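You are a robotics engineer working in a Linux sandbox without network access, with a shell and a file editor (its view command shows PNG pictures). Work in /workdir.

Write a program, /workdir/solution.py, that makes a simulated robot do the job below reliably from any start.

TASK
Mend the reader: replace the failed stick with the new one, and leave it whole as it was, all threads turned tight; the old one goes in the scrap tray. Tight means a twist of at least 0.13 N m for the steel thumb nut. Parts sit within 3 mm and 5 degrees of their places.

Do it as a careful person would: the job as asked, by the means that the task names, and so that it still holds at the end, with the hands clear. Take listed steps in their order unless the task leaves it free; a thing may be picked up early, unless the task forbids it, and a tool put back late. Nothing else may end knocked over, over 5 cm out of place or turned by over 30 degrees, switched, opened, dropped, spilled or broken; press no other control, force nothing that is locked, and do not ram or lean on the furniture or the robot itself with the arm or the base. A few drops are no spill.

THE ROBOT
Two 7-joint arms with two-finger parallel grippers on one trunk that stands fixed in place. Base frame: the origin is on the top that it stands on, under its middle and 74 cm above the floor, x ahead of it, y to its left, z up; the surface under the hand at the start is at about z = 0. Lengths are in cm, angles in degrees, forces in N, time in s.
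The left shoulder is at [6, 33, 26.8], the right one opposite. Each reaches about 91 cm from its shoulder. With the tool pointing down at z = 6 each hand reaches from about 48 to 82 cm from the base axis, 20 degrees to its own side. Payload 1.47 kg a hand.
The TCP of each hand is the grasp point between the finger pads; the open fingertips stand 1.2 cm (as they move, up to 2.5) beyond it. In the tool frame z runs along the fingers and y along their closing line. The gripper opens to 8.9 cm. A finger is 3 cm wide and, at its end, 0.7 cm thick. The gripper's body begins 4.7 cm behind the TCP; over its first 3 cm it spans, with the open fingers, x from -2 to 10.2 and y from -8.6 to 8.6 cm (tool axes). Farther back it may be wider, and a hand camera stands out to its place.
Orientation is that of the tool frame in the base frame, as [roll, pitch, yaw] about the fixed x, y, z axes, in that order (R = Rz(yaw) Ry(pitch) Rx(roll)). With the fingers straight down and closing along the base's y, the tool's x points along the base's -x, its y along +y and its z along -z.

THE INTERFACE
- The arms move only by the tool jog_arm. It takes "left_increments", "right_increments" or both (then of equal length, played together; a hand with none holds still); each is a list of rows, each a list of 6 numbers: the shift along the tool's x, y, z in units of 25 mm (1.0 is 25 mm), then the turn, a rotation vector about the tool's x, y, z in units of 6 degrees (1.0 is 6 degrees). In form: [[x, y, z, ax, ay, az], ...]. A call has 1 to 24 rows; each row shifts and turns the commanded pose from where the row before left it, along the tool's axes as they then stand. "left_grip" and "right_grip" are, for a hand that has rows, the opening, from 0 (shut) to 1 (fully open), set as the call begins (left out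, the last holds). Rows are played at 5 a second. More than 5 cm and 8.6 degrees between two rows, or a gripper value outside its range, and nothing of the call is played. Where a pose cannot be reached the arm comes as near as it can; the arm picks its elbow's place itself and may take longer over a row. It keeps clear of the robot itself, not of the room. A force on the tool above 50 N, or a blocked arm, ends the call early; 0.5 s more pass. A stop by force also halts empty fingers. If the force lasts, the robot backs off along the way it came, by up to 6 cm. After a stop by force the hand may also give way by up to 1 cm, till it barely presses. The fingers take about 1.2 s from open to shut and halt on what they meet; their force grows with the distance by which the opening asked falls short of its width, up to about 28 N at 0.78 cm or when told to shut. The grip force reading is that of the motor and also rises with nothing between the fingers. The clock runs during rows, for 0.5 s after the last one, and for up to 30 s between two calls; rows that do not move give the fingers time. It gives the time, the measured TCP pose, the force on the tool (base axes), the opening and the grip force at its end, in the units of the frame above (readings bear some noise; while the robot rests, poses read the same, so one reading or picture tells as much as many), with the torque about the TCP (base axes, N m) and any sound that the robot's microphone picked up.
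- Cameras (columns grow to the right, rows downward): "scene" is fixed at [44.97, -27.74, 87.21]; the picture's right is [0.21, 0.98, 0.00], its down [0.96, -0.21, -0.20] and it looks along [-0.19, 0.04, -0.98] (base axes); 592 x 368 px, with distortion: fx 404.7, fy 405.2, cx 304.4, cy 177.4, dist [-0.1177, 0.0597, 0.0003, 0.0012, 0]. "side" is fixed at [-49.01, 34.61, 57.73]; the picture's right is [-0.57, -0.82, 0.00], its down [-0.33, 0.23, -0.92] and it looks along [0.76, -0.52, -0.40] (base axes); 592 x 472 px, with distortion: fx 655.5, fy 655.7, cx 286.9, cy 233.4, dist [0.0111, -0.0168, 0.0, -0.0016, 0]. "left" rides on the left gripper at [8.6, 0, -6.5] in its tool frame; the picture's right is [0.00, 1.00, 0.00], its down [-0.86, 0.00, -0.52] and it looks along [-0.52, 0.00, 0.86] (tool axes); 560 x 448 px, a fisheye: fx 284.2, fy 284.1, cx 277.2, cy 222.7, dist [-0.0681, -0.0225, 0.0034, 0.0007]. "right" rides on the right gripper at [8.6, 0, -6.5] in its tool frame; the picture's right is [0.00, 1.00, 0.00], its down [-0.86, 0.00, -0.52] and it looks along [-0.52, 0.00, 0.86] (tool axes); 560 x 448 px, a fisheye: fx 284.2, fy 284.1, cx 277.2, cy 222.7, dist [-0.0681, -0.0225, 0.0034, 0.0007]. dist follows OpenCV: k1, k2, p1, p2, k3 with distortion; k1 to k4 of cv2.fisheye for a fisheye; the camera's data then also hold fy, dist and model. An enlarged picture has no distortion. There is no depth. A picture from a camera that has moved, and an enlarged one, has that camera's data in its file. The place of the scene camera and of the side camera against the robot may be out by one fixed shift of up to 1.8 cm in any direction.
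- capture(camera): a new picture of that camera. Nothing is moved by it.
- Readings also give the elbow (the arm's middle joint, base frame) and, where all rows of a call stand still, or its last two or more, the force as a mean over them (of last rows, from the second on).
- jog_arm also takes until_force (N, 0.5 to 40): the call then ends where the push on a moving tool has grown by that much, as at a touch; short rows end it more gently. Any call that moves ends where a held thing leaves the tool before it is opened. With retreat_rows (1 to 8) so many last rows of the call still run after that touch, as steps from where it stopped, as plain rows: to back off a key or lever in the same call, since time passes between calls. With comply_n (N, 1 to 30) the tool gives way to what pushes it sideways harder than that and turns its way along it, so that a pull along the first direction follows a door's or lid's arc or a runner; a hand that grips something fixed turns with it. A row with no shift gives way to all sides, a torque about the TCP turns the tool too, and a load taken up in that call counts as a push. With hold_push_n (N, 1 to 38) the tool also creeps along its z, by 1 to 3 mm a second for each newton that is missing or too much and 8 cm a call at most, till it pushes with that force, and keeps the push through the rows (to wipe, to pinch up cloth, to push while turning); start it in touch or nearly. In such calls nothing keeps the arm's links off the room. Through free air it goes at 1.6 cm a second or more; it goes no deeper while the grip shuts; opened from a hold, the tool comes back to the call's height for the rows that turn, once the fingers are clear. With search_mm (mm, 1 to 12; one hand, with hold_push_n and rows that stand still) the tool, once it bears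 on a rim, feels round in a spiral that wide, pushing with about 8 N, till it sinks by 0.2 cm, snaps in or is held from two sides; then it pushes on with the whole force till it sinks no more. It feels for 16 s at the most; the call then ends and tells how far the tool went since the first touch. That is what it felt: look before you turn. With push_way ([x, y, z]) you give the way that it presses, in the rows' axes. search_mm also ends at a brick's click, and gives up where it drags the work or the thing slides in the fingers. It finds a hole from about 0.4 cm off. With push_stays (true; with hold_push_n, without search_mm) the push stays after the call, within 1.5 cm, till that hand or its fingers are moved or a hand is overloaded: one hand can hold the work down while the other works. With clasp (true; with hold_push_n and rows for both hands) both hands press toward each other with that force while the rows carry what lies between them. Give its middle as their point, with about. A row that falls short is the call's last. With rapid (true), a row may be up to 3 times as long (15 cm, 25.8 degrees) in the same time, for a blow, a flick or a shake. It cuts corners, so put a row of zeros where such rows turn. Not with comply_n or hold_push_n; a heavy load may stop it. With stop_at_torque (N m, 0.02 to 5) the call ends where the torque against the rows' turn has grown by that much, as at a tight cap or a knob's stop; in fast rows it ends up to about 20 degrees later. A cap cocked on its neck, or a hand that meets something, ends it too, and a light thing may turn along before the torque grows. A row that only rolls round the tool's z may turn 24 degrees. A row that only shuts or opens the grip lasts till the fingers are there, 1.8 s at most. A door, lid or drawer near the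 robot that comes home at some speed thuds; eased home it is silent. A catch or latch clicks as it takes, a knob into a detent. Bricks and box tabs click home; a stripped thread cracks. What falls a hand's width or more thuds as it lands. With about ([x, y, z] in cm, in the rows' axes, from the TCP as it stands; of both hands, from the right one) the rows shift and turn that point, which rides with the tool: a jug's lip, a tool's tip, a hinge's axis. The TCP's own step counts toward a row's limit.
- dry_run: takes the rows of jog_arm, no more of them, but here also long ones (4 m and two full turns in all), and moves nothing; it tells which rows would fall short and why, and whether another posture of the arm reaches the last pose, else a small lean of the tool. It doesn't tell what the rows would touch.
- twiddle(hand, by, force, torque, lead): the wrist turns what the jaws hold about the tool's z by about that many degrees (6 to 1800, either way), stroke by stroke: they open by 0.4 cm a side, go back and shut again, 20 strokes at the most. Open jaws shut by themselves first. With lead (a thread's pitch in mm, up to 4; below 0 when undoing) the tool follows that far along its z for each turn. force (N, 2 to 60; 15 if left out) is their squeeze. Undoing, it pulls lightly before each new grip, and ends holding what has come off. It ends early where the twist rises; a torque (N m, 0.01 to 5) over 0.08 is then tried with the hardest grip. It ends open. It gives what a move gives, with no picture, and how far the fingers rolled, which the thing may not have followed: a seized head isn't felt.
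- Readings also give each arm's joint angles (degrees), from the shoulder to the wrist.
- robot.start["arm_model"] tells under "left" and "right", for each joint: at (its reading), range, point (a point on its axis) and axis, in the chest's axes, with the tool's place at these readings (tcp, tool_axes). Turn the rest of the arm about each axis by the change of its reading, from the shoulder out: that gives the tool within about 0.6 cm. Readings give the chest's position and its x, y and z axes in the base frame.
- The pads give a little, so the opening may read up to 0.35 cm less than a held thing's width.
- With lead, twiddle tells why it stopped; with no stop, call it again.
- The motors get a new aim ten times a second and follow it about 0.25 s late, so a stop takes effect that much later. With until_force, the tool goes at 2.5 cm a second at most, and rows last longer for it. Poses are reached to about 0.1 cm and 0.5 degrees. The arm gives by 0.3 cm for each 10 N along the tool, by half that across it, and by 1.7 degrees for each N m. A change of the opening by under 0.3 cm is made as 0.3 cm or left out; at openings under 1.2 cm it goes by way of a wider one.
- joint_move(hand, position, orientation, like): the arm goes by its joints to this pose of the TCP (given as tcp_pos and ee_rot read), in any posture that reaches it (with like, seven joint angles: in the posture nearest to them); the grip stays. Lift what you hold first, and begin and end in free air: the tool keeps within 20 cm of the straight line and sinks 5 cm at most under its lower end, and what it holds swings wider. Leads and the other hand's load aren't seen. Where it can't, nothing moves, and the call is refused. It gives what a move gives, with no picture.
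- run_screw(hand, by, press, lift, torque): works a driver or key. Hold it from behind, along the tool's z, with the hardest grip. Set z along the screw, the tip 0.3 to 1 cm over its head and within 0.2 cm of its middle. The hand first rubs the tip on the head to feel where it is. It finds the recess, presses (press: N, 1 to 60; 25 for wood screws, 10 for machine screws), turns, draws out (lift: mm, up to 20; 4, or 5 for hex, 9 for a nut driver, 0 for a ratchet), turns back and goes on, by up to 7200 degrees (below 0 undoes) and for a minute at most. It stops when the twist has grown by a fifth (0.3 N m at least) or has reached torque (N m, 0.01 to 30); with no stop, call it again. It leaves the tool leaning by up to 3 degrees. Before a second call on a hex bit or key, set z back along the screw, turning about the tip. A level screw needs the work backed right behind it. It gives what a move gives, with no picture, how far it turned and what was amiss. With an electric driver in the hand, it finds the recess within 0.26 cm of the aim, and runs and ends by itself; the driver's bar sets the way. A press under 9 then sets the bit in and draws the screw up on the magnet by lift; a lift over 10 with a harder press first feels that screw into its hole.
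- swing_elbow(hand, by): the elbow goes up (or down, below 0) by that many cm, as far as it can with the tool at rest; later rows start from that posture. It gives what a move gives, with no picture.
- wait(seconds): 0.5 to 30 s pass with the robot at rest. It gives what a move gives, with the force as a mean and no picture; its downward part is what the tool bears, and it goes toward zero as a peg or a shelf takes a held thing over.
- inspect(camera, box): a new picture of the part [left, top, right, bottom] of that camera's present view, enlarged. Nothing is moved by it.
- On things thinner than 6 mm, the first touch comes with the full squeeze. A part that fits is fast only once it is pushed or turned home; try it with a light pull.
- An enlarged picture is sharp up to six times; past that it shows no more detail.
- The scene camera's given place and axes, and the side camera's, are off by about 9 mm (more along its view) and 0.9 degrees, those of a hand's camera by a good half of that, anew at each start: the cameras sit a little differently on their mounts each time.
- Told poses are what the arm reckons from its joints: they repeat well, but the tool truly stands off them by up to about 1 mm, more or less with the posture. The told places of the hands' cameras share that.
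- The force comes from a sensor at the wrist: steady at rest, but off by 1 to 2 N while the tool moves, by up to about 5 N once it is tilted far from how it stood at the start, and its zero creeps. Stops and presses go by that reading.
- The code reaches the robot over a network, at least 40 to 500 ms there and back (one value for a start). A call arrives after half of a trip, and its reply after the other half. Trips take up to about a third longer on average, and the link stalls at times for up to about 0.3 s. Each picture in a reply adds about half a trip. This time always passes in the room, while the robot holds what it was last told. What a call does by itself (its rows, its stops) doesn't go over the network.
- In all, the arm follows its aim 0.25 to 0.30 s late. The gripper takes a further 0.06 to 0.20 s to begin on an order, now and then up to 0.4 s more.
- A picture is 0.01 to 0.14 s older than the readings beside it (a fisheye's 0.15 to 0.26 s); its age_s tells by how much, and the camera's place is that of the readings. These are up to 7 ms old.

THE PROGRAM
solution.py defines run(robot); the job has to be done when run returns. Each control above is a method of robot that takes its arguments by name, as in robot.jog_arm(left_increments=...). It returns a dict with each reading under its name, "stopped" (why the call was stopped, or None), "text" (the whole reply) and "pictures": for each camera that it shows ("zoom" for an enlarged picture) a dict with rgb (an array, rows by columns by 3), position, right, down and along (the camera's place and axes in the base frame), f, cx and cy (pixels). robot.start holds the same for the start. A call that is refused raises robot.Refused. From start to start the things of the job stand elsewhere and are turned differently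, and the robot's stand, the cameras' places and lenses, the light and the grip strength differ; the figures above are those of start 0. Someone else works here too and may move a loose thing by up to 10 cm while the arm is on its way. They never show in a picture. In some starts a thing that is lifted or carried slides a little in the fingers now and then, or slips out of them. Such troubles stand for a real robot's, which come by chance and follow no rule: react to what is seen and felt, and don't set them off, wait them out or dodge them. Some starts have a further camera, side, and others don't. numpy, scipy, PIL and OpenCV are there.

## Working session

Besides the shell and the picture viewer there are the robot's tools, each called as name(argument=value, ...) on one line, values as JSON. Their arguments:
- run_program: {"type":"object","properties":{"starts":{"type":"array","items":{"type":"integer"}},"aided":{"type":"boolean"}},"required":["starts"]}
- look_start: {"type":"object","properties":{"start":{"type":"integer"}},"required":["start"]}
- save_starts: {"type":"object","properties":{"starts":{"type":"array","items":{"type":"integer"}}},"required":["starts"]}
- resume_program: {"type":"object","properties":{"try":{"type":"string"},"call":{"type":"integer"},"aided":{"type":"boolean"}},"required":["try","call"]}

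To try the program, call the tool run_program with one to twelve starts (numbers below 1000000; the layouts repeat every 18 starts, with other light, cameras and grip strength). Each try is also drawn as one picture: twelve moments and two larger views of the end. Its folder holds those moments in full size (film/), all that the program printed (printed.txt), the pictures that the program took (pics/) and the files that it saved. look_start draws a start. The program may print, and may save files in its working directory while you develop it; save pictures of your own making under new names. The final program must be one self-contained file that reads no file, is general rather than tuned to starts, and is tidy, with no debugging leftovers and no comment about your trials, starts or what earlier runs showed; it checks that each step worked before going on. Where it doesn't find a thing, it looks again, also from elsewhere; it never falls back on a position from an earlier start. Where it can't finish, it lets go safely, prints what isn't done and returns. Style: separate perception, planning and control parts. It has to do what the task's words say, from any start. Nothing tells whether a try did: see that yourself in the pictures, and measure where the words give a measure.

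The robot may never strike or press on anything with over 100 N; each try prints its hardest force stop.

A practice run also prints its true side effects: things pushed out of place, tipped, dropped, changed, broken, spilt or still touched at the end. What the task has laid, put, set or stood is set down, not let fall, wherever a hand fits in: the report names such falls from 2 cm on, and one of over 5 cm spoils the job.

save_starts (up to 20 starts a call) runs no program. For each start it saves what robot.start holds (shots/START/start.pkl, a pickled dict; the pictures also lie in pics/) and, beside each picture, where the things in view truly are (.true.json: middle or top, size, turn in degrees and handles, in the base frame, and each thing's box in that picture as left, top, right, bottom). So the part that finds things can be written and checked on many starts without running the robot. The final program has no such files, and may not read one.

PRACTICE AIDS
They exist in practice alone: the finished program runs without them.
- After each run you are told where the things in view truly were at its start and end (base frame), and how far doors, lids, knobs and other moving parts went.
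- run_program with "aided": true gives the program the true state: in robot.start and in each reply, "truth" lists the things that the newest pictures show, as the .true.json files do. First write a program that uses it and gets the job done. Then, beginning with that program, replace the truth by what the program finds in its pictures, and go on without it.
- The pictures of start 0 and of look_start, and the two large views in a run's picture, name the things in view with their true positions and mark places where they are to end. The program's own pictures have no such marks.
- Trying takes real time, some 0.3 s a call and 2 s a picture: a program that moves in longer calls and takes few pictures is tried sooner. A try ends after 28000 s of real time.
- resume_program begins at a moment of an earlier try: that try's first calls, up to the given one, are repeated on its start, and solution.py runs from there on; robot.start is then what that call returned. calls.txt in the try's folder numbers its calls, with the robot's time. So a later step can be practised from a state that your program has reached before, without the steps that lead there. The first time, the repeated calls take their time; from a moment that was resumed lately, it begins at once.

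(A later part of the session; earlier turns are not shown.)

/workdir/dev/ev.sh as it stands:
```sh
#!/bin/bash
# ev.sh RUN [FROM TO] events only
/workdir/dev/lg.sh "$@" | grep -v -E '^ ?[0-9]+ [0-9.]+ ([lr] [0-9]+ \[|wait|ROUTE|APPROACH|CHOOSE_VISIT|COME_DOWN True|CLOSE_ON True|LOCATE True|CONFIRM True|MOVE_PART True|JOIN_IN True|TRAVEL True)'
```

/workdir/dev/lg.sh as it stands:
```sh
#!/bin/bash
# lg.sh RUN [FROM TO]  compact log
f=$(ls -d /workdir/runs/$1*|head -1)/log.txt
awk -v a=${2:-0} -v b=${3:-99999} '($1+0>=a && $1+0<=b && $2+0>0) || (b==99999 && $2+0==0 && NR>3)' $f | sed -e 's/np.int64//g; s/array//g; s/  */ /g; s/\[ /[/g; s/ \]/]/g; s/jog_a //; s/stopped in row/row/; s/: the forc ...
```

View /workdir/dev/m.png

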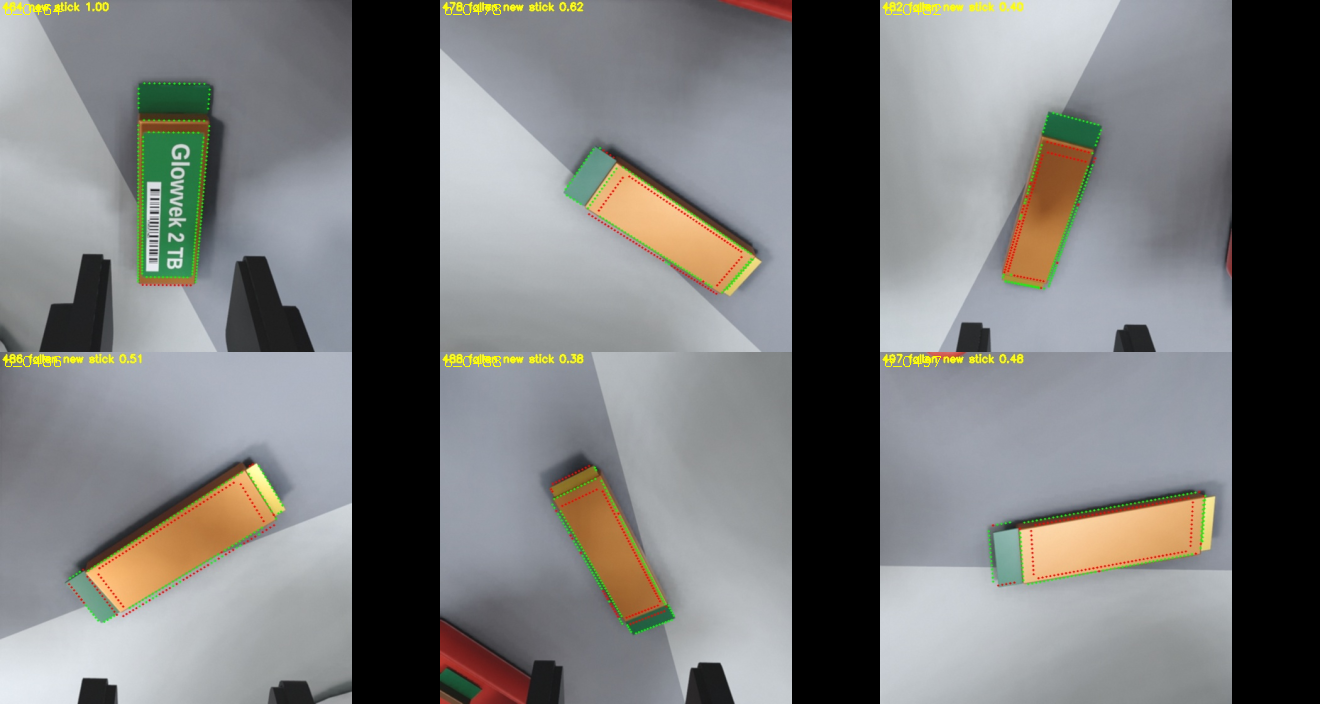

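```bash
cd /workdir && grep -h "slipped out\|had to be put down" runs/0[345]*/printed.txt | sed -e 's/.*Trouble: //; s/;.*//; s/first \|second //' | sort | uniq -c; grep -l "INJECT" runs/0[345]*/log.txt | wc -l; ls -d runs/0[345]* | wc -l; cat src/36_grasps.py src/25_search.py
```

```text
      1 [498 858s] the old stick slipped out of the fingers
     15 the heat sink slipped out of the fingers
      4 the hood slipped out of the fingers
      8 the new stick slipped out of the fingers
     22 the nut slipped out of the fingers
      2 the old stick slipped out of the fingers
      1 the plug had to be put down as it hung in the fingers
      9 the plug slipped out of the fingers
8
167


Grasp = collections.namedtuple("Grasp", "height width opening back tilts")
NUT_GRASP = Grasp(height=0.33, width=2.1, opening=3.2, back=0.0, tilts=(0,))
STICK_GRASP = Grasp(height=0.18, width=2.2, opening=3.2, back=0.0, tilts=(0, -14, 14))
GRASPS = {"hood": Grasp(height=1.1, width=4.8, opening=6.2, back=0.0, tilts=(0, -18, 18)),
          "heat sink": Grasp(height=0.25, width=4.4, opening=6.0, back=0.0, tilts=(0, -14, 14)),
          "plug": Grasp(height=0.22, width=1.47, opening=2.6, back=0.35, tilts=(0, -15, 15)),
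          "first nut": NUT_GRASP, "second nut": NUT_GRASP, "old stick": STICK_GRASP, "new stick": STICK_GRASP}
FINGER_HALF_WIDTH = 1.5


def grasp_pose(grasp, azimuth, tilt):
    """The tool in a part's frame: jaws across the azimuth, the fingers' lowest corner at the grasp's height."""
    height = grasp.height + FINGER_HALF_WIDTH * np.sin(np.radians(abs(tilt)))
    return shift(-grasp.back, 0, height) @ pointing_down(azimuth, tilt) @ shift(z=-finger_reach(grasp.width))


def grasps_of(name, azimuths=(0, 180)):
    """The ways to hold a part, each with a cost."""
    grasp = GRASPS[name]
    return [(grasp_pose(grasp, azimuth, tilt), 1.0 * (tilt != 0) + abs(wrap(2 * azimuth)) / 100)
            for azimuth in azimuths for tilt in grasp.tilts]


def plug_grasps():
    """Ways to hold the plug in its hole, the open fingers clear of the stick: (tool, opening, cost)."""
    opening, stick = GRASPS["plug"].opening, SHAPES["old stick"].solids[0].moved(SEATS["old stick"])
    options = [(SEATS["plug"] @ turn(z=yaw) @ shift(-back) @ pose, opening, cost + abs(yaw) / 40 + back)
               for yaw, back in ((0, 0), *itertools.product((-25, 25), (0, 0.56))) for pose, cost in grasps_of("plug")]
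    return [option for option in options if stick.distance(carry(option[0], finger_points(opening))).min() > 0.1]


def table_costs(tools, drops):
    """The cost of each tool pose for meeting the table, which may stop the fingers short by so much."""
    def lowest(points):
        return (tools[:, 2, :3] @ points.T).min(1) + tools[:, 2, 3]

    fingers = lowest(finger_points(2.0))
    return 100 * ((lowest(HAND_BODY) < 0.8) | (fingers < -np.array(drops))) + 3 * ramp(fingers, 0, -1)


def fallen_grasps(name, pose, solids, random):
    """The ways to hold a part that lies anyhow among these solids: (spin of the part, grasp, cost)."""
    grasp, shape = GRASPS[name], SHAPES[name]
    if shape.repeat:
        headings = list(itertools.product((0,), (0, 180), (0, -15, 15, -30, 30)))
    else:
        level = np.degrees(np.arctan2(pose[2, 1], pose[2, 0]))
        headings = list(itertools.product(level + np.arange(0, 360, 30), (0,), range(-180, 180, 15)))
    spots = np.array(list(itertools.product(np.linspace(-2.2, 2.2, 5) if shape.repeat else (0,),   # along the part
                                            (0.55, 0.35, 0.2, 0))))                                 # up the pad
    spot_costs = 0.5 * np.abs(spots[:, 0]) + 4 * tightness(spots[:, 1], 0.45, 0)
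    waist, tip = shape.corners()[:, 2].max() / 2, finger_reach(grasp.width)
    fingers = np.vstack([finger_points(grasp.opening), finger_points(grasp.width)])
    fingers = fingers[fingers[:, 2] > tip - 3]

    def room(tools, points):
        points = np.einsum("nij,pj->npi", tools[:, :3, :3], points) + tools[:, None, :3, 3]
        return np.min([points[..., 2]] + [solid.distance(points) for solid in solids], axis=(0, 2))

    options = []
    for (spin, azimuth, tilt), across in itertools.product(headings, (0, -1.1, 1.1)):
        frame, heading = pose @ turn(z=spin), pointing_down(azimuth, tilt)
        lean, roll = 180 - lean_of(frame @ heading), abs(frame[2, 1])
        if lean < 66 and roll < 0.65:
            grasps = np.array([shift(along, 0, waist) @ heading @ shift(across, 0, up - tip) for along, up in spots])
            gaps = np.minimum(room(frame @ grasps, fingers), room(frame @ grasps, HAND_BODY) - 0.6)
            costs = spot_costs + abs(across) / 2 + random.uniform(0, 0.7, len(gaps))
            costs += 3 * tightness(gaps, 0.35, 0.05) + 100 * (gaps < 0.05)
            if costs.min() < 100:
                options.append((turn(z=spin), grasps[costs.argmin()],
                                costs.min() + lean / 60 + 2 * roll + abs(tilt) / 30 * bool(shape.repeat)))
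    if not options:
        raise Unreachable(f"the fingers can't get at the {name} where it lies")
    return options


def presses(spot, sides, tilts, solids=SHAPES["reader"].solids[1:]):
    """Ways to put shut fingers on a spot among solids, the wrist leaning to a side: (tool, opening, cost)."""
    tip = np.array([(x, y, finger_reach(0)) for x in (-FINGER_HALF_WIDTH, FINGER_HALF_WIDTH) for y in (-0.7, 0.7)])
    fingers, options = finger_points(0), []
    for side, tilt, azimuth in itertools.product(sides, tilts, range(0, 360, 45)):
        pose = turn(z=side) @ turn(y=tilt) @ pointing_down(azimuth)
        corners = carry(pose, tip)
        lowest = corners[corners[:, 2] < corners[:, 2].min() + 0.01].mean(0)
        pose = shift(*(spot - lowest)) @ pose
        if min(solid.distance(carry(pose, fingers)).min() for solid in solids) > 0.25:
            options.append((pose, 0.0, (tilt - tilts[0]) / 30 + 0.4 * (azimuth % 90 != 0)))
    return options


def stick_presses():
    """Ways to hold the reader down by its stick, leaning away from the plug."""
    top = SEATS["old stick"][2, 3] + STICK_HEIGHT
    return [(pose, opening, cost + tipping) for x, tipping in ((1.0, 0), (1.8, 0.5), (2.9, 2))
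            for pose, opening, cost in presses((x, 0, top), (-70, -35, 0, 35, 70), (18, 27, 36))]


def top_presses(spot, tilts, solids):
    """Ways to press on a spot, upright if that can be."""
    leaning = presses(spot, range(0, 360, 45), tilts, solids)
    return presses(spot, (0,), (0,), solids) + [(pose, opening, cost + 1.5) for pose, opening, cost in leaning]


def plug_presses():
    """Ways to press on the plug's head."""
    return top_presses(carry(SEATS["plug"], (0, 0, PLUG_HEIGHT + PLUG_PROUD)), (12,), SHAPES["reader"].solids)


def plate_presses():
    """Ways to hold the reader down by a corner of its plate, leaning away from the bay."""
    return [press for end, edge in itertools.product((-1, 1), (-1, 1))
            for press in presses((8.5 * end, 2.2 * edge, PLATE_TOP),
                                 edge * (90 - end * np.array([0, 45, 90])), (10, 20, 30))]


class Parking:
    """Finds places on the bare table for the parts that come off."""

    def __init__(self, arms, world, floor):
        self.world, self.floor = world, floor
        self.shoulders = np.array([arm.chain.shoulder[:2] for arm in arms.values()])

    @staticmethod
    def footprint(name):
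        reach = GRASPS[name].opening / 2 + 1.2
        fingers = box_edges(((-1.6, 1.6), (-reach, reach), (0, 0)), 1.5)
        corners = SHAPES[name].corners()
        body = box_edges([(low, high) for low, high in zip(corners.min(0), corners.max(0) * [1, 1, 0])], 1.5)
        return np.unique(np.vstack([fingers, body, body * [1, 0, 0]]), axis=0)

    def cramped(self, name, poses):
        """Whether something stands where the fingers would be, for a part at each of these poses."""
        terrain, footprint = self.floor.terrain(self.world, [name]), 1.15 * self.footprint(name)
        return np.array([self.floor.grid.read(terrain, carry(pose, footprint)).any() for pose in poses])

    def lies_free(self, name):
        """Whether a part lies flat on the table, with room for the fingers round it."""
        pose = self.world.pose(name)
        return name != "plug" and lean_of(pose) < 8 and pose[2, 3] < 0.3 and not self.cramped(name, [pose])[0]

    def drags(self, name):
        """Shifts that draw a loose part out into the open, and their costs."""
        grid, solids, pose = self.floor.grid, self.world.solids(without=[name]), self.world.pose(name)
        points = carry(pose, np.vstack([SHAPES[name].points, SHAPES[name].corners()]))
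        ways = np.array([(x, y, 0) for length in (4, 7, 10) for x, y in polygon(0, 0, length, 12)])
        shifts = np.array([shift(*way) for way in ways])
        paths = points + np.array([0, 0.1, 0.3, 0.5, 0.75, 1])[:, None, None, None] * ways[:, None]
        gaps = np.min([solid.distance(paths) for solid in solids], axis=(0, 3))
        pushes = (gaps < np.minimum(gaps[0], 0.3) - 0.15).any(0) | grid.read(self.floor.clutter, paths[3:]).any((0, 2))
        room = grid.read(self.floor.depth(self.floor.terrain(self.world, [name]) == 0), paths[-1]).min(1)
        return shifts, 100 * pushes + 2 * tightness(room, 3, 0) + 8 * self.cramped(name, shifts @ levelled(pose))

    def ranked(self, name, blocked):
        """All poses with room for the part, the best first, and their costs."""
        grid, reader = self.floor.grid, self.world.pose("reader")
        room, seen_room = self.floor.depth(blocked == 0), self.floor.depth((blocked == 0) & self.floor.known)
        places = Grid(place_of(reader) - 38, place_of(reader) + 38, 1.5).points().reshape(-1, 3)
        places = places[grid.read(room, places) > 2]
        reach = np.linalg.norm(places[:, None, :2] - self.shoulders, axis=2)
        way_there, holder = np.linspace(place_of(reader), places, 30), self.world.parent(name)
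        own_reach = reach[:, [HANDS.index(holder)]] if holder in HANDS else reach
        shared = 4 if name in NUTS else 1   # either hand may bring the plug to a nut
        far = (0.05 * np.linalg.norm(places - place_of(reader), axis=1)
               + 3 * grid.read(self.floor.clutter, way_there).any(0)                        # not behind other things
               + 2 * (tightness(own_reach, 28, 20) + tightness(own_reach, 60, 70)).min(1)   # easy for one hand
               + shared * (tightness(reach, 24, 14) + tightness(reach, 60, 74)).max(1)      # and better for both
               + 2 * tightness(np.linalg.norm(places, axis=1), 20, 12))                     # away from the trunk
        poses, costs = [], []
        for yaw in range(-180, 180, 15 if SHAPES[name].repeat else 60):
            rotation = turn(z=yaw_of(reader) + yaw)
            footprints = places[:, None] + carry(rotation, self.footprint(name))
            fits, gap = grid.read(room, footprints).min(1) > 0.7, grid.read(seen_room, footprints).min(1)
            poses += [shift(*place) @ rotation for place in places[fits]]
            costs += list((far + 2 * tightness(gap, 3, 0.7) + abs(yaw) / 300)[fits])
        if not poses:
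            raise Failure(f"there is no room to put the {name} down")
        order = np.argsort(costs)
        return np.array(poses)[order], np.array(costs)[order]

    def places(self, name, count=50):
        """A spread of good places for a part that leave room for the covers still to come off."""
        floor = self.floor
        blocked = (floor.clutter | (floor.terrain(self.world) > 0)).astype(np.float32)
        blocked[:, floor.grid.xs < 0] = blocked[[0, -1]] = blocked[:, -1] = 1     # the table may end behind the trunk
        for later in ("heat sink", "hood"):
            if later != name and self.world.parent(later) == "reader":
                best = self.ranked(later, blocked)[0][0]
                floor.grid.fill(blocked, carry(best, 1.08 * SHAPES[later].corners()), 1)
        poses, costs = self.ranked(name, blocked)
        chosen, left = [], np.ones(len(poses), bool)
        while left.any() and len(chosen) < count:
            chosen.append(left.argmax())
            offsets = poses - poses[chosen[-1]]
            left &= (np.linalg.norm(offsets[:, :2, 3], axis=1) > 5) | (np.linalg.norm(offsets[:, :2, 0], axis=1) > 0.7)
        return [Place(None, poses[k], costs[k] - costs[0]) for k in chosen]
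def ramp(values, low, high):
    return np.clip((values - low) / (high - low), 0, 1)


def likeness(colours, name):
    """How well an array of RGB values, rows by columns by 3, has the named colour."""
    hue, saturation, value = cv2.split(cv2.cvtColor(colours.astype(np.float32) / 255, cv2.COLOR_RGB2HSV))
    if name == "dark":
        return ramp(value, 0.5, 0.35) * ramp(saturation * value, 0.2, 0.12)
    if name == "grey":
        return ramp(saturation, 0.35, 0.2) * ramp(value, 0.1, 0.2)
    middle, spread, least = {"blue": (220, 18, 0.42), "red": (358, 14, 0.3), "copper": (24, 12, 0.26),
                             "green": (140, 28, 0.22), "yellow": (48, 12, 0.3)}[name]
    return ramp(np.abs(wrap(hue - middle)), spread + 8, spread) * ramp(saturation, least - 0.08, least + 0.08)


def colour_match(view, shape, pose, others=()):
    """How well the shape's spots that are in view have their colours, from 0 to 1."""
    solids = [solid.moved(pose) for solid in shape.solids] + list(others)
    scores = {}
    for colour, spots in shape.spots.items():
        points = carry(pose, spots + [0, 0, 0.02])
        points = points[view.sees(points, solids)]
        if len(points):
            scores[colour] = likeness(view.colours(view.project(points)[None]), colour)[0]
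    limits = [0.35 + np.mean(scores.get(colour, 0)) for colour in shape.telltales]
    return min([np.concatenate(list(scores.values())).mean() if scores else 0.4] + limits)


class Grid:
    """A lattice of places on a level plane; rows run along y and columns along x."""

    def __init__(self, low, high, step):
        self.low, self.step = np.array(low[:2], float), step
        self.xs, self.ys = (np.arange(low[k], high[k], step) for k in (0, 1))
        self.shape = len(self.ys), len(self.xs)

    def points(self, z=0.0):
        x, y = np.meshgrid(self.xs, self.ys)
        return np.dstack([x, y, np.full(x.shape, z)])

    def cells(self, points):
        return (points[..., :2] - self.low) / self.step

    def read(self, values, points):
        cells = np.rint(self.cells(points)).astype(int)
        return values[np.clip(cells[..., 1], 0, self.shape[0] - 1), np.clip(cells[..., 0], 0, self.shape[1] - 1)]

    def fill(self, values, points, value):
        """Sets the cells under the points' convex hull."""
        hull = cv2.convexHull(np.rint(16 * self.cells(points)).astype(np.int32))
        cv2.fillConvexPoly(values, hull, float(value), shift=4)

    def disc(self, radius):
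        size = 2 * int(round(radius / self.step)) + 1
        return cv2.getStructuringElement(cv2.MORPH_ELLIPSE, (size, size))

    def grown(self, values, radius):
        return cv2.dilate(values.astype(np.float32), self.disc(radius))

    def closed(self, mask, radius):
        return cv2.morphologyEx(mask.astype(np.uint8), cv2.MORPH_CLOSE, self.disc(radius),
                                borderType=cv2.BORDER_REPLICATE) > 0

    def picture(self, view, z):
        """The view's colours on the plane at this height, and where the view shows that plane."""
        points = self.points(z)
        seen = view.sees(points.reshape(-1, 3)).reshape(self.shape)
        return view.colours(view.project(points)), seen


Sighting = collections.namedtuple("Sighting", "rating pose")


def best_first(sightings):
    return sorted(sightings, key=lambda sighting: -sighting.rating)


def best_of(sightings):
    return best_first(sightings)[0]


def imprint(view, shape, pose, face):
    """A shape as the view casts it on the plane at height face: its edges (place, angle) and spots (colour, place)."""
    def cast(points):
        return (view.eye + (points - view.eye) * (face - view.eye[2]) / (points[:, 2:] - view.eye[2]))[:, :2]

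    def shown(points):
        hidden = [solid.hides(points, carry(inverse(pose), view.eye)) for solid in shape.solids]
        return (np.abs(carry(pose, points)[:, 2] - face) < 0.7) & ~np.any(hidden, 0)

    points, tangents, _ = shape.edges_for(carry(inverse(pose), view.eye))
    chosen = np.flatnonzero(shown(points))
    chosen = chosen[np.linspace(0, len(chosen) - 1, min(len(chosen), 70)).astype(int)]
    places = cast(carry(pose, points[chosen]))
    along = cast(carry(pose, points[chosen] + 0.01 * tangents[chosen])) - places
    spots = [(colour, place) for colour, spots in shape.spots.items()
             for place in cast(carry(pose, spots[shown(spots + [0, 0, 0.02])]))]
    return list(zip(places, np.arctan2(along[:, 0], -along[:, 1]))), spots


def search(view, shape, middle, reach, rest=UPRIGHT):
    """The three likeliest sightings of a shape within reach, which rests like this but for its place and yaw."""
    step = 0.1 if shape.radius < 2 else 0.2 if shape.radius < 6 else 0.3
    margin, middle = int((shape.radius + 2) / step), np.array(middle[:2])
    grid = Grid(middle - reach - margin * step, middle + reach + margin * step, step)
    face = carry(rest, [(0, 0, 0), (0, 0, shape.face)])[:, 2].max()
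    colours, seen = grid.picture(view, face)
    dx, dy = (cv2.Sobel(colours, cv2.CV_32F, *order, scale=1 / 8) for order in ((1, 0), (0, 1)))
    energy = (dx * dx + dy * dy).mean(2) + 1e-6
    gain = seen / energy * np.sqrt(energy) / (np.sqrt(energy) + 4)
    doubled = [cv2.GaussianBlur((gain * part.mean(2)).astype(np.float32), (0, 0), 0.8)
               for part in (dx * dx - dy * dy, 2 * dx * dy)]
    tints = {name: (likeness(colours, name) * seen).astype(np.float32) for name in shape.spots}
    rows, columns = grid.shape[0] - 2 * margin, grid.shape[1] - 2 * margin

    def window(values, place):
        column, row = np.clip(np.rint((place - middle) / step).astype(int), -margin, margin) + margin
        return values[row:row + rows, column:column + columns]

    best, best_yaw = np.full((rows, columns), -9.0), np.zeros((rows, columns))
    repeat = max(shape.repeat, 1) if abs(rest[2, 2]) > 0.5 else 360
    for yaw in np.arange(0, repeat, 4 if shape.radius > 6 else 8 if shape.radius > 2 else 15):
        edges, spots = imprint(view, shape, flat(*middle, 0, yaw) @ rest, face)
        score = np.zeros((rows, columns), np.float32)
        for place, angle in edges:
            score += window(doubled[0], place) * np.float32(np.cos(2 * angle) / len(edges))
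            score += window(doubled[1], place) * np.float32(np.sin(2 * angle) / len(edges))
        for name, place in spots:
            score += window(tints[name], place) * np.float32(0.6 / len(spots))
        best_yaw[score > best] = yaw
        best = np.maximum(best, score)
    sightings = []
    for _ in range(3):
        row, column = np.unravel_index(best.argmax(), best.shape)
        pose = flat(grid.xs[column + margin], grid.ys[row + margin], 0, best_yaw[row, column])
        sightings.append(Sighting(best[row, column], pose @ rest))
        cv2.circle(best, (int(column), int(row)), int(2 / step), -9.0, -1)
    return sightings


def search_fallen(view, name, middle, reach, height_at, count):
    """The likeliest poses of a part that lies anyhow, on the table or on other things; so many for each rest."""
    shape, poses = FALLEN_SHAPES[name], []
    for rest in RESTS[name]:
        sightings = [sighting for level in (0, 1.2, 2.2, 3.2, 5)
                     for sighting in search(view, shape, middle, reach, raised(rest, level))
                     if level < height_at(place_of(sighting.pose)) + 0.7 and sighting.rating > 0.3]
        poses += distinct(view, shape, [sighting.pose for sighting in best_first(sightings)])[:count]
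    return poses


def distinct(view, shape, poses):
    """Of the poses that the view shows on one spot, the first."""
    rays = [unit(carry(pose, (0, 0, shape.face / 2)) - view.eye) for pose in poses]
    kept = []
    for index, ray in enumerate(rays):
        if all(np.linalg.norm(ray - rays[other]) > 0.045 for other in kept):
            kept.append(index)
    return [poses[index] for index in kept]


def rated(view, shape, guess, spans, slack, others):
    """Fits a shape near a guess; gives its rating, from 0 to 1, and its pose."""
    fit = fit_shape([view], shape, guess, spans, slack, others)
    colour = colour_match(view, shape, fit.pose, others)
    return Sighting(fit.found * ramp(colour, 0.1, 0.7) * min(1, fit.seen / 0.08), fit.pose)


def best_fit(view, shape, guess, spans, slack, others):
    """The same, tried also where the shape's echoes may have led the fit astray."""
    slack, fine = np.maximum(spans, slack), np.minimum(spans, (0.22, 0.1, 0.15, 1.5, 1.5, 1))
    first = rated(view, shape, guess, spans, slack, others)
    echoes = [x for x in shape.echoes if abs(x) < 1 or abs(x + between(guess, first.pose)[0]) < spans[0]]
    return best_of([first] + [rated(view, shape, first.pose @ shift(x), fine, slack, others) for x in echoes])


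def end_for_end(shape, pose):
    return pose @ shift(shape.points[:, 0].min() + shape.points[:, 0].max()) @ turn(z=180)


def identify(view, shape, guess, others=(), slack=(0, 0, 0, 0, 0, 0)):
    """Fits a shape at a rough pose, and the other way round if that is clearly better."""
    spans = (0.8, 0.8, 0, 0, 0, 5 if shape.repeat else 0)
    sighting = best_fit(view, shape, guess, spans, slack, others)
    if shape.repeat == 360:
        reverse = best_fit(view, shape, end_for_end(shape, guess), spans, slack, others)
        if reverse.rating > 1.1 * sighting.rating:
            return reverse
    return sighting


def resting(shape, pose, others):
    """How likely a shape can rest at this pose, from 0 to 1: not in the table, in another thing or in the air."""
    corners = carry(pose, shape.corners())
    points, core = np.vstack([carry(pose, shape.points), corners]), 0.6 * corners + 0.4 * corners.mean(0)
    gap, core_gap = (np.min([each[:, 2]] + [solid.distance(each) for solid in others]) for each in (points, core))
    return ramp(points[:, 2].min(), -1.0, -0.4) * ramp(core_gap, -0.45, -0.25) * (1 - 0.2 * ramp(gap, 0.5, 1.5))


def fit_freely(views, shape, guess, random):
    """Fits a shape in all six steps, by drawing poses about the best so far."""
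    pose, ray = guess, np.r_[unit(place_of(guess) - views[0].eye) @ guess[:3, :3], 0, 0, 0]
    spread = np.diag(np.square([0.25 + 0.06 * shape.radius, 0.3, 0.3, 10, 10, 6])) + np.outer(ray, ray)
    for _ in range(10):
        steps = random.multivariate_normal(np.zeros(6), spread, 4000)
        reach = 2 * np.hypot(steps[:, :3].std(0).max(), np.radians(steps[:, 3:].std(0).max()) * shape.radius)
        scores = edge_scores(outlines_near(views, shape, pose, reach), pose, steps, 0.25)
        elite = steps[np.argsort(-scores)[:60]]
        pose, spread = nudge(pose, elite.mean(0)), 1.3 * np.cov(elite.T)
    return fit_shape(views, shape, pose, np.zeros(6), (0.2, 0.2, 0.2, 3, 3, 3)).pose


def fit_fallen(views, shape, guess, others, random):
    """The best of several fits of a part that lies anyhow, each rated by the worst view."""
    def sighting(start):
        pose, slack = fit_freely(views, shape, start, random), (0.05, 0.05, 0.05, 0.5, 0.5, 0.5)
        rating = min(rated(view, shape, pose, np.zeros(6), slack, others).rating for view in views)
        return Sighting(rating * resting(shape, pose, others), pose)

    best = best_of([sighting(guess) for _ in range(3)])
    if shape.repeat == 360:
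        best = best_of([best] + [sighting(end_for_end(shape, best.pose) @ shift(x)) for x in (0, 0.3, -0.3)])
    return best


def near(name, first, second, distance, angle):
    """Whether two poses of a part are alike, but for turns that don't show."""
    change = inverse(first) @ second
    repeat = SHAPES[name].repeat
    spin = abs(wrap(yaw_of(change) * 360 / repeat)) * repeat / 360 if repeat else 0
    return np.linalg.norm(place_of(change)) < distance and max(lean_of(change), spin) < angle


def around(pose, x, y, top):
    """The corners of a box that stands about a pose."""
    return carry(pose, list(itertools.product((-x, x), (-y, y), (0, top))))


def frame_of(shape, pose, margin):
    """Points that frame a shape with a margin."""
    corners = carry(pose, shape.corners())
    return np.vstack([corners + [x, y, 0] for x, y in polygon(0, 0, margin, 8)])
```

```bash
cd /workdir && grep -n "Trouble\|== 1[5-9]\|END" runs/056_start219/printed.txt | cut -c1-140; dev/ev.sh 056_start219 715 860 | grep -v "FALLEN second\|SEARCH_F" | cut -c1-170 | head -70
```

```text
4:[296 589s] Trouble: the second nut slipped out of the fingers; looking for it.
17:== 15 [613 1267s] put the first nut on
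18:== 16 [637 1315s] tighten the first nut
19:== 17 [742 1524s] put the second nut on
20:[775 1600s] Trouble: no hand reaches there; trying another way.
21:[796 1674s] Trouble: no hand reaches there; trying another way.
22:[816 1744s] Trouble: no hand reaches there; trying another way.
23:[838 1821s] Trouble: no hand reaches there; trying another way.
24:[858 1897s] Trouble: no hand reaches there; trying another way.
25:[879 1972s] Trouble: the second nut does not go into its place; beginning the step again.
26:== 17 [880 1976s] put the second nut on
27:[880 1976s] Trouble: no hand reaches there; trying another way.
28:[902 2051s] Trouble: no hand reaches there; trying another way.
29:[924 2127s] Trouble: no hand reaches there; trying another way.
30:[945 2201s] Trouble: no hand reaches there; trying another way.
31:[965 2274s] Trouble: no hand reaches there; trying another way.
32:[986 2350s] Trouble: no hand reaches there; trying another way.
33:[1007 2422s] Trouble: the second nut does not go into its place; beginning the step again.
34:== 17 [1008 2426s] put the second nut on
35:[1008 2426s] Trouble: no hand reaches there; trying another way.
36:[1133 2774s] Trouble: the second nut slipped out of the fingers; looking for it.
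37:== 18 [1165 2838s] tighten the second nut
38:== 19 [1268 3038s] check the work
40:END calls 1273 sim 3055 real 4694 cpu 1106
 738 1521.3 RUN_DOWN True
 741 1524.3 RATE reader left 0.71 [25.74 4.94 0.06] yaw -92.8 moved [0.06 0.05 0.06 -0.05 -0.04 0.34] 
 742 1524.3 REFIT first nut on reader True rating 0.94 moved [-0.01 0.1 0 0 0.01 0] 
 742 1524.3 ===== 17 put the second nut on
 745 1529.8 RATE second nut left 0.98 [28.14 -13.53 0] yaw 117.0 moved [0.07 -0.01 0 0 0 0] 
 751 1544.9 RATE reader left 0.96 [25.71 4.99 0.03] yaw -92.7 moved [-0.05 -0.03 0.03 -0.1 -0.07 0.13] 
 752 1544.9 REFIT second nut on left True rating 0.95 moved [0.01 -0.01 -0.01 0 0.88 0] 
 754 1550.6 THREAD_ON True
 755 1552.4 START_NUT (False, np.float64(0.66), [])
 756 1553.9 MOVE_PART False cpu 1.2
 759 1565.4 REFIT second nut on left True rating 0.96 moved [0.02 0 0.02 0.01 -0.03 0] 
 762 1572.2 SET_DOWN True
 768 1579.6 FALLEN first nut 1 0.94 [32.81 -11.99 0.01] yaw 3.2 lean 3.1 
 768 1579.6 FALLEN first nut 1 0.93 [32.81 -12. 0] yaw 9.8 lean 2.9 
 768 1579.6 FALLEN first nut 1 0.65 [32.68 -12.27 0.89] yaw 71.2 lean 109.1 
 769 1579.6 FALLEN first nut 1 0.62 [26.07 -4.01 6.6] yaw 72.7 lean 95.1 
 770 1579.6 FALLEN first nut 1 0.54 [27.98 -3.41 2.37] yaw -6.0 lean 2.9 
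 771 1579.6 FALLEN first nut 1 0.70 [28.67 -2.03 5.19] yaw 23.4 lean 76.4 
 771 1579.6 FALLEN first nut 1 0.54 [27.46 -4.51 1.75] yaw 139.3 lean 95.0 
 775 1599.8 FALLEN first nut 2 0.94 [32.79 -11.96 0.06] yaw 2.2 lean 3.0 
 775 1599.8 FALLEN first nut 2 0.84 [32.74 -11.97 0.06] yaw 32.9 lean 3.0 
 775 1599.8 FALLEN first nut 2 0.22 [32.66 -12.45 0.72] yaw 93.6 lean 113.2 
 775 1599.8 CONFIRM False cpu 9.7
 775 1599.8 MOVE_PART False cpu 10.6
 775 1599.8 FAIL in choose_visit no hand reaches there
 775 1599.8 FAIL in choose_visit no hand reaches there
 775 1599.8 FAIL in move_part no hand reaches there
 775 1599.8 PRINT Trouble: no hand reaches there; trying another way.
 778 1633.9 FALLEN first nut 3 0.84 [32.78 -12.01 1.17] yaw -179.1 lean 177.6 
 789 1657.0 FALLEN first nut 1 0.84 [37.26 -19.82 -0.15] yaw -6.6 lean 2.5 
 789 1657.0 FALLEN first nut 1 0.96 [37.21 -19.78 -0.05] yaw -13.4 lean 2.6 
 789 1657.0 FALLEN first nut 1 0.52 [37.5 -19.69 0.77] yaw -145.5 lean 108.7 
 791 1657.0 FALLEN first nut 1 0.79 [36.73 -19.77 0.96] yaw 16.9 lean 8.1 
 791 1657.0 FALLEN first nut 1 0.95 [37.19 -19.76 0] yaw -5.7 lean 3.4 
 792 1657.0 FALLEN first nut 1 0.95 [37.19 -19.81 0.01] yaw -5.0 lean 2.9 
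 792 1657.0 FALLEN first nut 1 0.55 [37.51 -19.7 0.79] yaw -146.8 lean 108.8 
 793 1657.0 FALLEN first nut 1 0.92 [37.25 -19.8 -0.12] yaw 4.6 lean 2.2 
 793 1657.0 FALLEN first nut 1 0.54 [37.51 -19.69 0.75] yaw -169.3 lean 108.7 
 794 1657.0 FALLEN first nut 1 0.43 [48.81 -9.12 4.14] yaw -48.5 lean 99.9 
 794 1657.0 FALLEN first nut 1 0.48 [50.52 -7.09 3.19] yaw -45.5 lean 99.8 
 796 1674.0 FALLEN first nut 2 0.95 [37.15 -19.8 0.08] yaw -16.7 lean 3.1 
 796 1674.0 FALLEN first nut 2 0.95 [37.15 -19.82 0.09] yaw -0.7 lean 3.3 
 796 1674.0 FALLEN first nut 2 0.31 [37.49 -19.72 0.84] yaw -143.8 lean 109.1 
 796 1674.0 DRAG ('second nut',) cpu 15.6
 796 1674.0 FAIL in choose_visit no hand reaches there
 796 1674.0 FAIL in choose_visit no hand reaches there
 796 1674.0 FAIL in move_part no hand reaches there
 796 1674.0 PRINT Trouble: no hand reaches there; trying another way.
 799 1708.3 FALLEN first nut 3 0.94 [37.22 -19.78 1.13] yaw 157.3 lean 177.0 
 809 1727.8 FALLEN first nut 1 0.93 [40.25 -21.65 -0.02] yaw 0.9 lean 2.7 
 809 1727.8 FALLEN first nut 1 0.92 [40.25 -21.62 -0.08] yaw -5.0 lean 2.4 
 809 1727.8 FALLEN first nut 1 0.63 [40.18 -21.36 0.87] yaw -96.4 lean 109.7 
 810 1727.8 FALLEN first nut 1 0.40 [50.94 -11.89 8.27] yaw -10.6 lean 32.8 
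 810 1727.8 FALLEN first nut 1 0.61 [50.25 -8.64 4.47] yaw -51.4 lean 111.2 
 813 1727.8 FALLEN first nut 1 0.52 [49.65 -9.44 4.56] yaw -51.7 lean 111.1 
 816 1744.3 FALLEN first nut 2 0.91 [40.35 -21.65 0.08] yaw 12.1 lean 3.7 
 816 1744.3 FALLEN first nut 2 0.91 [40.34 -21.65 0.08] yaw 2.9 lean 3.5 
 816 1744.3 FALLEN first nut 2 0.28 [40.15 -21.3 0.72] yaw -93.0 lean 110.3 
 816 1744.3 DRAG ('second nut',) cpu 14.6
 816 1744.3 FAIL in choose_visit no hand reaches there
 816 1744.3 FAIL in choose_visit no hand reaches there
 816 1744.3 FAIL in move_part no hand reaches there
 816 1744.3 PRINT Trouble: no hand reaches there; trying another way.
 819 1778.8 FALLEN first nut 3 0.88 [40.27 -21.63 1.16] yaw 171.7 lean 177.8 
 830 1802.7 FALLEN first nut 1 0.95 [40.4 -11.83 -0.03] yaw -0.1 lean 2.8 
 830 1802.7 FALLEN first nut 1 0.93 [40.37 -11.84 -0.07] yaw 4.0 lean 2.2 
 830 1802.7 FALLEN first nut 1 0.74 [40.48 -11.69 1.6] yaw -83.8 lean 106.3 
 831 1802.7 FALLEN first nut 1 0.43 [50.72 -9.26 4.24] yaw 116.1 lean 85.9 
 833 1802.7 FALLEN first nut 1 0.45 [52.03 -8.41 0.63] yaw -173.9 lean 94.1 
 834 1802.7 FALLEN first nut 1 0.93 [40.37 -11.85 -0.09] yaw -3.7 lean 2.2 
```

```bash
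cd /workdir && cat src/33_planner.py
```

```text
def sweeps(shoulder, starts, goals, count):
    """Paths from starts to goals that arc about the shoulder: (2, n, count, 4, 4).

    The first set spins the tool the shorter way against the arm, the second the other way.
    """
    def polar(poses):
        x, y = (poses[:, :2, 3] - shoulder[:2]).T
        return np.c_[np.hypot(x, y), np.degrees(np.arctan2(y, x)), poses[:, 2, 3]]

    def heading(poses):
        return np.degrees(np.arctan2(poses[:, 1, 0], poses[:, 0, 0]))

    def about_z(angles):
        return Rotation.from_rotvec(np.outer(np.radians(angles), [0, 0, 1]))

    first, change = polar(starts), polar(goals) - polar(starts)
    short = wrap(heading(goals) - heading(starts) - change[:, 1])
    begin, end = Rotation.from_matrix(starts[:, :3, :3]), Rotation.from_matrix(goals[:, :3, :3])
    lean = ((about_z(change[:, 1] + short) * begin).inv() * end).as_rotvec()
    paths = np.tile(np.eye(4), (2, len(starts), count, 1, 1))
    for k, share in enumerate(np.linspace(0, 1, count)):
        radius, bearing, z = (first + share * change).T
        paths[:, :, k, :3, 3] = np.c_[shoulder[0] + radius * np.cos(np.radians(bearing)),
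                                      shoulder[1] + radius * np.sin(np.radians(bearing)), z]
        for way, spin in enumerate((short, short - np.where(short > 0, 360, -360))):
            rotation = about_z(share * (change[:, 1] + spin)) * begin * Rotation.from_rotvec(share * lean)
            paths[way, :, k, :3, :3] = rotation.as_matrix()
    return paths


def lifted(poses, height):
    """The poses, raised to this height where they are lower."""
    poses = np.array(poses)
    poses[..., 2, 3] = np.maximum(poses[..., 2, 3], height)
    return poses


def folds(joints):
    """Which way the wrist is folded in each posture: 1 the usual way, -1 flipped."""
    return np.where((joints[..., 5] < 0) & (np.abs(joints[..., 4]) > 90), -1, 1)


def hand_gap(first, first_opening, second, second_opening):
    """The least distance between two hands, near enough."""
    def one_way(pose, opening, other, other_opening):
        points = carry(inverse(other) @ pose, hand_points(opening))
        return min(Solid.box(*box).distance(points).min() for box in hand_boxes(other_opening))

    return min(one_way(first, first_opening, second, second_opening),
               one_way(second, second_opening, first, first_opening))


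class Planner:
    """Chooses hands, postures and paths.  A cost under 2 is easy, one over 10 is not to be tried."""

    JUMP, IMPOSSIBLE = 3.0, 25.0    # the costs of a move by joints, and beyond which nothing is tried
    SAFE_HEIGHT = 34.0              # over everything on the table
    STRAY_HEIGHT = 2.4              # of a loose thing that may have been moved unseen
    SHYNESS = 2.0                   # the robot keeps an arm so far from the other one

    def __init__(self, arms, world, floor):
        self.arms, self.world, self.floor = arms, world, floor
        self.random = np.random.default_rng(0)
        self.ground = self.wide_ground = None
        self.fold = 0
        self.refresh()
        self.resting = {hand: arms[hand].chain.body(self.postures(hand, [self.rest_pose(hand)], MAST)[0][0])
                        for hand in HANDS}

    def refresh(self):
        terrain = self.floor.terrain(self.world)
        self.ground, self.wide_ground = self.floor.grid.grown(terrain, 0.8), self.floor.grid.grown(terrain, 4)

    @contextlib.contextmanager
    def folded(self, fold):
        """Plans for a wrist that is folded this way; 0 leaves it free."""
        self.fold = fold
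        try:
            yield
        finally:
            self.fold = 0

    def fold_for(self, hand):
        """The fold that the wrist must have, if any.  With a load in the hand it can't flip."""
        arm = self.arms[hand]
        return folds(arm.joints) if arm.load else self.fold

    def misfolded(self, hand, joints):
        return folds(joints) * self.fold_for(hand) < 0

    def rest_pose(self, hand):
        """Behind the shoulder, and so far out that the elbow leans away from the table."""
        chain = self.arms[hand].chain
        return shift(*chain.shoulder[:2], self.SAFE_HEIGHT) @ turn(z=-150 * chain.side) @ shift(52) @ pointing_down(0)

    def obstacles(self, hand, other_at_rest=True):
        other = self.arms[other_hand(hand)]
        body = self.resting[other.name] if other_at_rest else other.chain.body(other.joints)
        return np.vstack([MAST, body[:-len(HAND)] + [0, 0, 0, self.SHYNESS], body[-len(HAND):]])

    def load_spheres(self, hand, tools):
        """Spheres along what the hand carries, for each tool pose."""
        middles = [carry(self.world.offset(name), (share * SHAPES[name].radius, 0, 1))
                   for name in self.world.riders(hand) for share in (-0.8, -0.4, 0.4, 0.8)]
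        middles = np.einsum("nij,pj->npi", tools[:, :3, :3], np.reshape(middles, (-1, 3))) + tools[:, None, :3, 3]
        return np.insert(middles, 3, 2.2, 2)

    def cost(self, hand, joints, obstacles, swing=0.0):
        """How awkward each posture is; swing is the roll that the wrist must have to spare."""
        chain, grid = self.arms[hand].chain, self.floor.grid
        tools, points, axes = chain.forward(joints)
        room = np.minimum(joints - chain.low, chain.high - joints)
        room[:, 6] -= swing
        rates = chain.jacobian(tools, points, axes)
        agility = np.sqrt(np.abs(np.linalg.eigvalsh(rates @ rates.transpose(0, 2, 1))[:, 0]))
        spheres = chain.spheres(tools, points, axes)
        trunk, moving = np.split(spheres, [len(COLUMN + UPPER_ARM)], 1)
        limb = moving[:, :-len(HAND)]
        body = np.einsum("nij,pj->npi", tools[:, :3, :3], HAND_BODY) + tools[:, None, :3, 3]
        over_ground = np.minimum((limb[..., 2] - limb[..., 3] - grid.read(self.wide_ground, limb)).min(1),
                                 (body[..., 2] - grid.read(self.ground, body)).min(1))
        dead_ends = sum(ramp(np.linalg.norm((tools - pose)[:, :3] * [5, 0, 10, 1], axis=(1, 2)), 5, 0)
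                        for pose in self.arms[hand].dead_ends)
        spheres = np.concatenate([spheres, self.load_spheres(hand, tools)], 1)
        gap = np.minimum(gaps(spheres[:, len(COLUMN):], obstacles),
                         gaps(spheres[:, len(COLUMN + UPPER_ARM + FOREARM):], trunk) - 1)
        flipping = 5 * ramp(np.abs(joints[:, 4]), 70, 120) + 4 * ramp(joints[:, 5], 18, -6)
        return (2 * tightness(room, 20, 3).sum(1) + 10 * tightness(room, 4, 0).sum(1) + 10 * dead_ends
                + 2 * tightness(agility, 0.25, 0.08) + 2 * tightness(joints[:, 3], 72, 45)
                + 4 * tightness(gap, 4, 0) + 20 * ramp(gap, -0.5, -2.5)
                + 3 * tightness(over_ground, 2, -1)
                + 0.4 * (joints[:, 2] / 90) ** 2 + 6 * ramp(np.abs(joints[:, 2]), 90, 130)
                + (flipping / 2 if self.fold_for(hand) < 0 else flipping))

    def postures(self, hand, goals, obstacles, swing=0.0, count=20):
        """The best posture for each goal, and its cost."""
        chain, goals = self.arms[hand].chain, np.array(goals)
        seeds = chain.seeds(goals, count, self.random).reshape(-1, 7)
        joints, misses = chain.solve(seeds, np.repeat(goals, count, 0), 14, free=True)
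        unfit = ramp(misses, 0.2, 1) + self.misfolded(hand, joints)
        costs = (self.cost(hand, joints, obstacles, swing) + 100 * unfit).reshape(-1, count)
        best = costs.argmin(1)
        return joints.reshape(-1, count, 7)[np.arange(len(goals)), best], costs.min(1)

    def ease_of(self, tools):
        """The cost of each tool pose for the hand that reaches it better."""
        self.refresh()
        return np.min([self.postures(hand, tools, self.obstacles(hand))[1] for hand in HANDS], 0)

    def follow(self, hand, joints, paths, obstacles, swing=0.0):
        """The cost of following each path (n, count, 4, 4) from each posture, and the postures at the end."""
        chain, worst = self.arms[hand].chain, np.zeros(len(joints))
        begin = self.cost(hand, joints, obstacles)
        for k in range(paths.shape[1]):
            joints, misses = chain.solve(joints, paths[:, k], 3)
            on_the_way = 0.6 * (self.cost(hand, joints, obstacles) - begin) + 100 * ramp(misses, 0.5, 1.5)
            worst = np.maximum(worst, on_the_way)
        return np.maximum(worst, self.cost(hand, joints, obstacles, swing)), joints

    def onward(self, hand, joints, starts, goals, swing=0.0):
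        """The cost of going on from each start, in that posture, to its goal, over the low things."""
        paths = sweeps(self.arms[hand].chain.shoulder, lifted(starts, 10), lifted(goals, 10), 10)
        paths = np.concatenate([paths, np.broadcast_to(goals[:, None], (2, len(goals), 1, 4, 4))], 2)
        costs, _ = self.follow(hand, np.tile(joints, (2, 1)), np.concatenate(paths), self.obstacles(hand), swing)
        return costs.reshape(2, -1).min(0)

    def choose_visit(self, tools, hands=HANDS, swing=0.0, goals=None, goal_swing=0.0, extra=0.0):
        """The hand and the index of the best of these tool poses.

        goals: for each tool pose, the tool poses one of which has to be reached next, with their costs.
        """
        self.refresh()
        tools, choices = np.array(tools), []
        for hand in hands:
            arm = self.arms[hand]
            joints, costs = self.postures(hand, tools, self.obstacles(hand), swing)
            costs = costs + extra + 0.6 * ramp(np.abs(joints - arm.joints).max(1), 30, 180)
            costs += 0.8 * (arm.at_rest and not self.arms[other_hand(hand)].at_rest)
            for rank, index in enumerate(np.argsort(costs)[:18]):
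                if rank >= 6 and min(choices)[0] < self.IMPOSSIBLE:
                    break
                later = 0.0
                if goals is not None and costs[index] < self.IMPOSSIBLE:
                    later = self.goal_costs(hand, joints[index], tools[index], *goals(index), goal_swing).min()
                choices.append((costs[index] + later, hand, index))
        cost, hand, index = min(choices)
        if cost > self.IMPOSSIBLE:
            raise Unreachable("no hand reaches there")
        return hand, index

    def choose_pick(self, tools, **needs):
        """Chooses like that for a hand that is to carry something on; also gives the fold that its wrist needs."""
        with contextlib.suppress(Unreachable), self.folded(1):
            return *self.choose_visit(tools, **needs), 1
        with self.folded(-1):
            return *self.choose_visit(tools, **needs), -1

    def goal_costs(self, hand, joints, start, goals, extra, swing):
        count = len(goals)
        costs = self.onward(hand, np.tile(joints, (count, 1)), np.tile(start, (count, 1, 1)), goals, swing)
        if (costs + extra).min() > np.min(extra) + 2 * self.JUMP:
            costs = np.minimum(costs, self.postures(hand, goals, self.obstacles(hand), swing)[1] + 2 * self.JUMP)
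        return costs + extra

    def choose_goal(self, hand, goals, extra=0.0, swing=0.0):
        """The index of the tool pose that this hand goes on to best."""
        self.refresh()
        arm = self.arms[hand]
        costs = self.goal_costs(hand, arm.joints, arm.pose, np.array(goals), extra, swing)
        if costs.min() > self.IMPOSSIBLE:
            raise Unreachable(f"the {hand} hand doesn't reach there")
        return costs.argmin()

    def choose_pair(self, holds, works):
        """The holding hand and the indices of the best pair among two lists of (pose, opening, cost)."""
        self.refresh()
        postures = {}
        for hand in HANDS:
            chain, fixed = self.arms[hand].chain, self.obstacles(hand)[:len(MAST) + len(COLUMN) + 1]
            for role, options in (("hold", holds), ("work", works)):
                joints, costs = self.postures(hand, [option[0] for option in options], fixed)
                postures[hand, role] = chain.spheres(*chain.forward(joints)), costs + [o[2] for o in options]
        ranked = []
        for hand in HANDS:
            (first, first_costs), (second, second_costs) = postures[hand, "hold"], postures[other_hand(hand), "work"]
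            limb = -len(HAND)
            room = np.minimum(gaps(first[:, None, :limb], second[None]), gaps(first[:, None], second[None, :, :limb]))
            costs = first_costs[:, None] + second_costs[None] + 4 * tightness(room - self.SHYNESS, 3, -1)
            ranked += [(cost, hand, *pair) for pair, cost in np.ndenumerate(costs)]
        best = (self.IMPOSSIBLE,)
        for cost, hand, hold, work in sorted(ranked):
            if cost >= best[0]:
                break
            gap = hand_gap(*holds[hold][:2], *works[work][:2])
            best = min(best, (cost + 6 * tightness(gap, 1.8, 0.7), hand, hold, work))
        if len(best) == 1:
            raise Failure("the hands can't work there together")
        return best[1:]

    def calibration_poses(self, hand, reader):
        """Five tool poses over the reader, spread in roll and place, that the hand reaches with ease."""
        self.refresh()
        outward = place_of(reader)[:2] - self.arms[hand].chain.shoulder[:2]
        reach = np.linalg.norm(outward)
        middle = place_of(reader)[:2] + outward / reach * np.clip(np.clip(reach, 34, 60) - reach, -8, 8)
        pattern = [shift(y=y) @ pointing_down(roll) for roll, y in ((-60, 0), (-10, 6), (0, 0), (10, -6), (60, 0))]
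        bearing = np.degrees(np.arctan2(outward[1], outward[0]))
        sets = np.array([[flat(*middle, 14, bearing + azimuth) @ pose for pose in pattern] for azimuth in (0, -45, 45)])
        costs = self.postures(hand, np.concatenate(sets), self.obstacles(hand))[1].reshape(len(sets), -1)
        return sets[(costs.max(1) + [0, 0.5, 0.5]).argmin()]

    def clear_height(self, hand, path):
        """The tool height at which the hand and its load pass over all things along the path."""
        points = [hand_points(self.arms[hand].opening)]
        for name in self.world.riders(hand):
            points.append(carry(self.world.offset(name), np.vstack([SHAPES[name].points, SHAPES[name].corners()])))
        points = np.einsum("nij,pj->npi", path[:, :3, :3], np.vstack(points))
        ground = np.maximum(self.floor.grid.read(self.ground, points + path[:, None, :3, 3]), self.STRAY_HEIGHT)
        return (ground - points[..., 2]).max() + 1.0

    def cleared(self, hand, pose):
        """A tool pose, raised as far as the things under it need."""
        return lifted(pose, self.clear_height(hand, pose[None]))

    def station(self, hand, pose):
        """An upright tool pose high over this one, at an easy distance from the shoulder."""
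        shoulder = self.arms[hand].chain.shoulder[:2]
        outward = pose[:2, 3] - shoulder
        place = shoulder + unit(outward) * np.clip(np.linalg.norm(outward), 30, 48)
        return shift(*place, self.SAFE_HEIGHT) @ pointing_down(yaw_of(pose))

    def approach(self, hand, goal, swing=0.0):
        """The station over a goal, the posture there that leads to the goal's best, and the cost of that."""
        obstacles, station = self.obstacles(hand, other_at_rest=False), self.station(hand, goal)
        posture, cost = self.postures(hand, [goal], obstacles, swing, count=60)
        way_up = sweeps(self.arms[hand].chain.shoulder, goal[None], station[None], 16)[0]
        return station, self.follow(hand, posture, way_up, obstacles)[1][0], cost[0]

    def route(self, hand, goal, then, swing=0.0):
        """The best path to the goal after which the pose `then` can follow, and its cost."""
        self.refresh()
        arm, shoulder = self.arms[hand], self.arms[hand].chain.shoulder
        arcs = []
        for way, direct in enumerate(sweeps(shoulder, arm.pose[None], goal[None], 50)[:, 0]):
            least = self.clear_height(hand, direct)
            arcs += [sweeps(shoulder, lifted([arm.pose], height), lifted([goal], height), 37)[way, 0]
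                     for height in (least, least + 10, self.SAFE_HEIGHT + 8)]
        paths = np.array([[*arc[::2], (arc[-1] + goal) / 2, goal, then] for arc in arcs])
        costs, _ = self.follow(hand, np.tile(arm.joints, (len(paths), 1)), paths,
                               self.obstacles(hand, other_at_rest=False), swing)
        costs += np.tile([0, 0.7, 1.4], 2) + np.repeat([0, 0.5], 3)
        arc = arcs[costs.argmin()]
        length, angle = np.sum([apart(*pair) for pair in zip(arc, arc[1:])], 0)
        rows = max(length / 3.2, angle / 7)
        arc = arc[::next((skip for skip in (36, 18, 12, 9, 6, 4, 3, 2) if 36 / skip >= rows), 1)]
        return [arc[0], *arc, arc[-1], goal], costs.min() + 8 * ramp(length, 60, 100)
```

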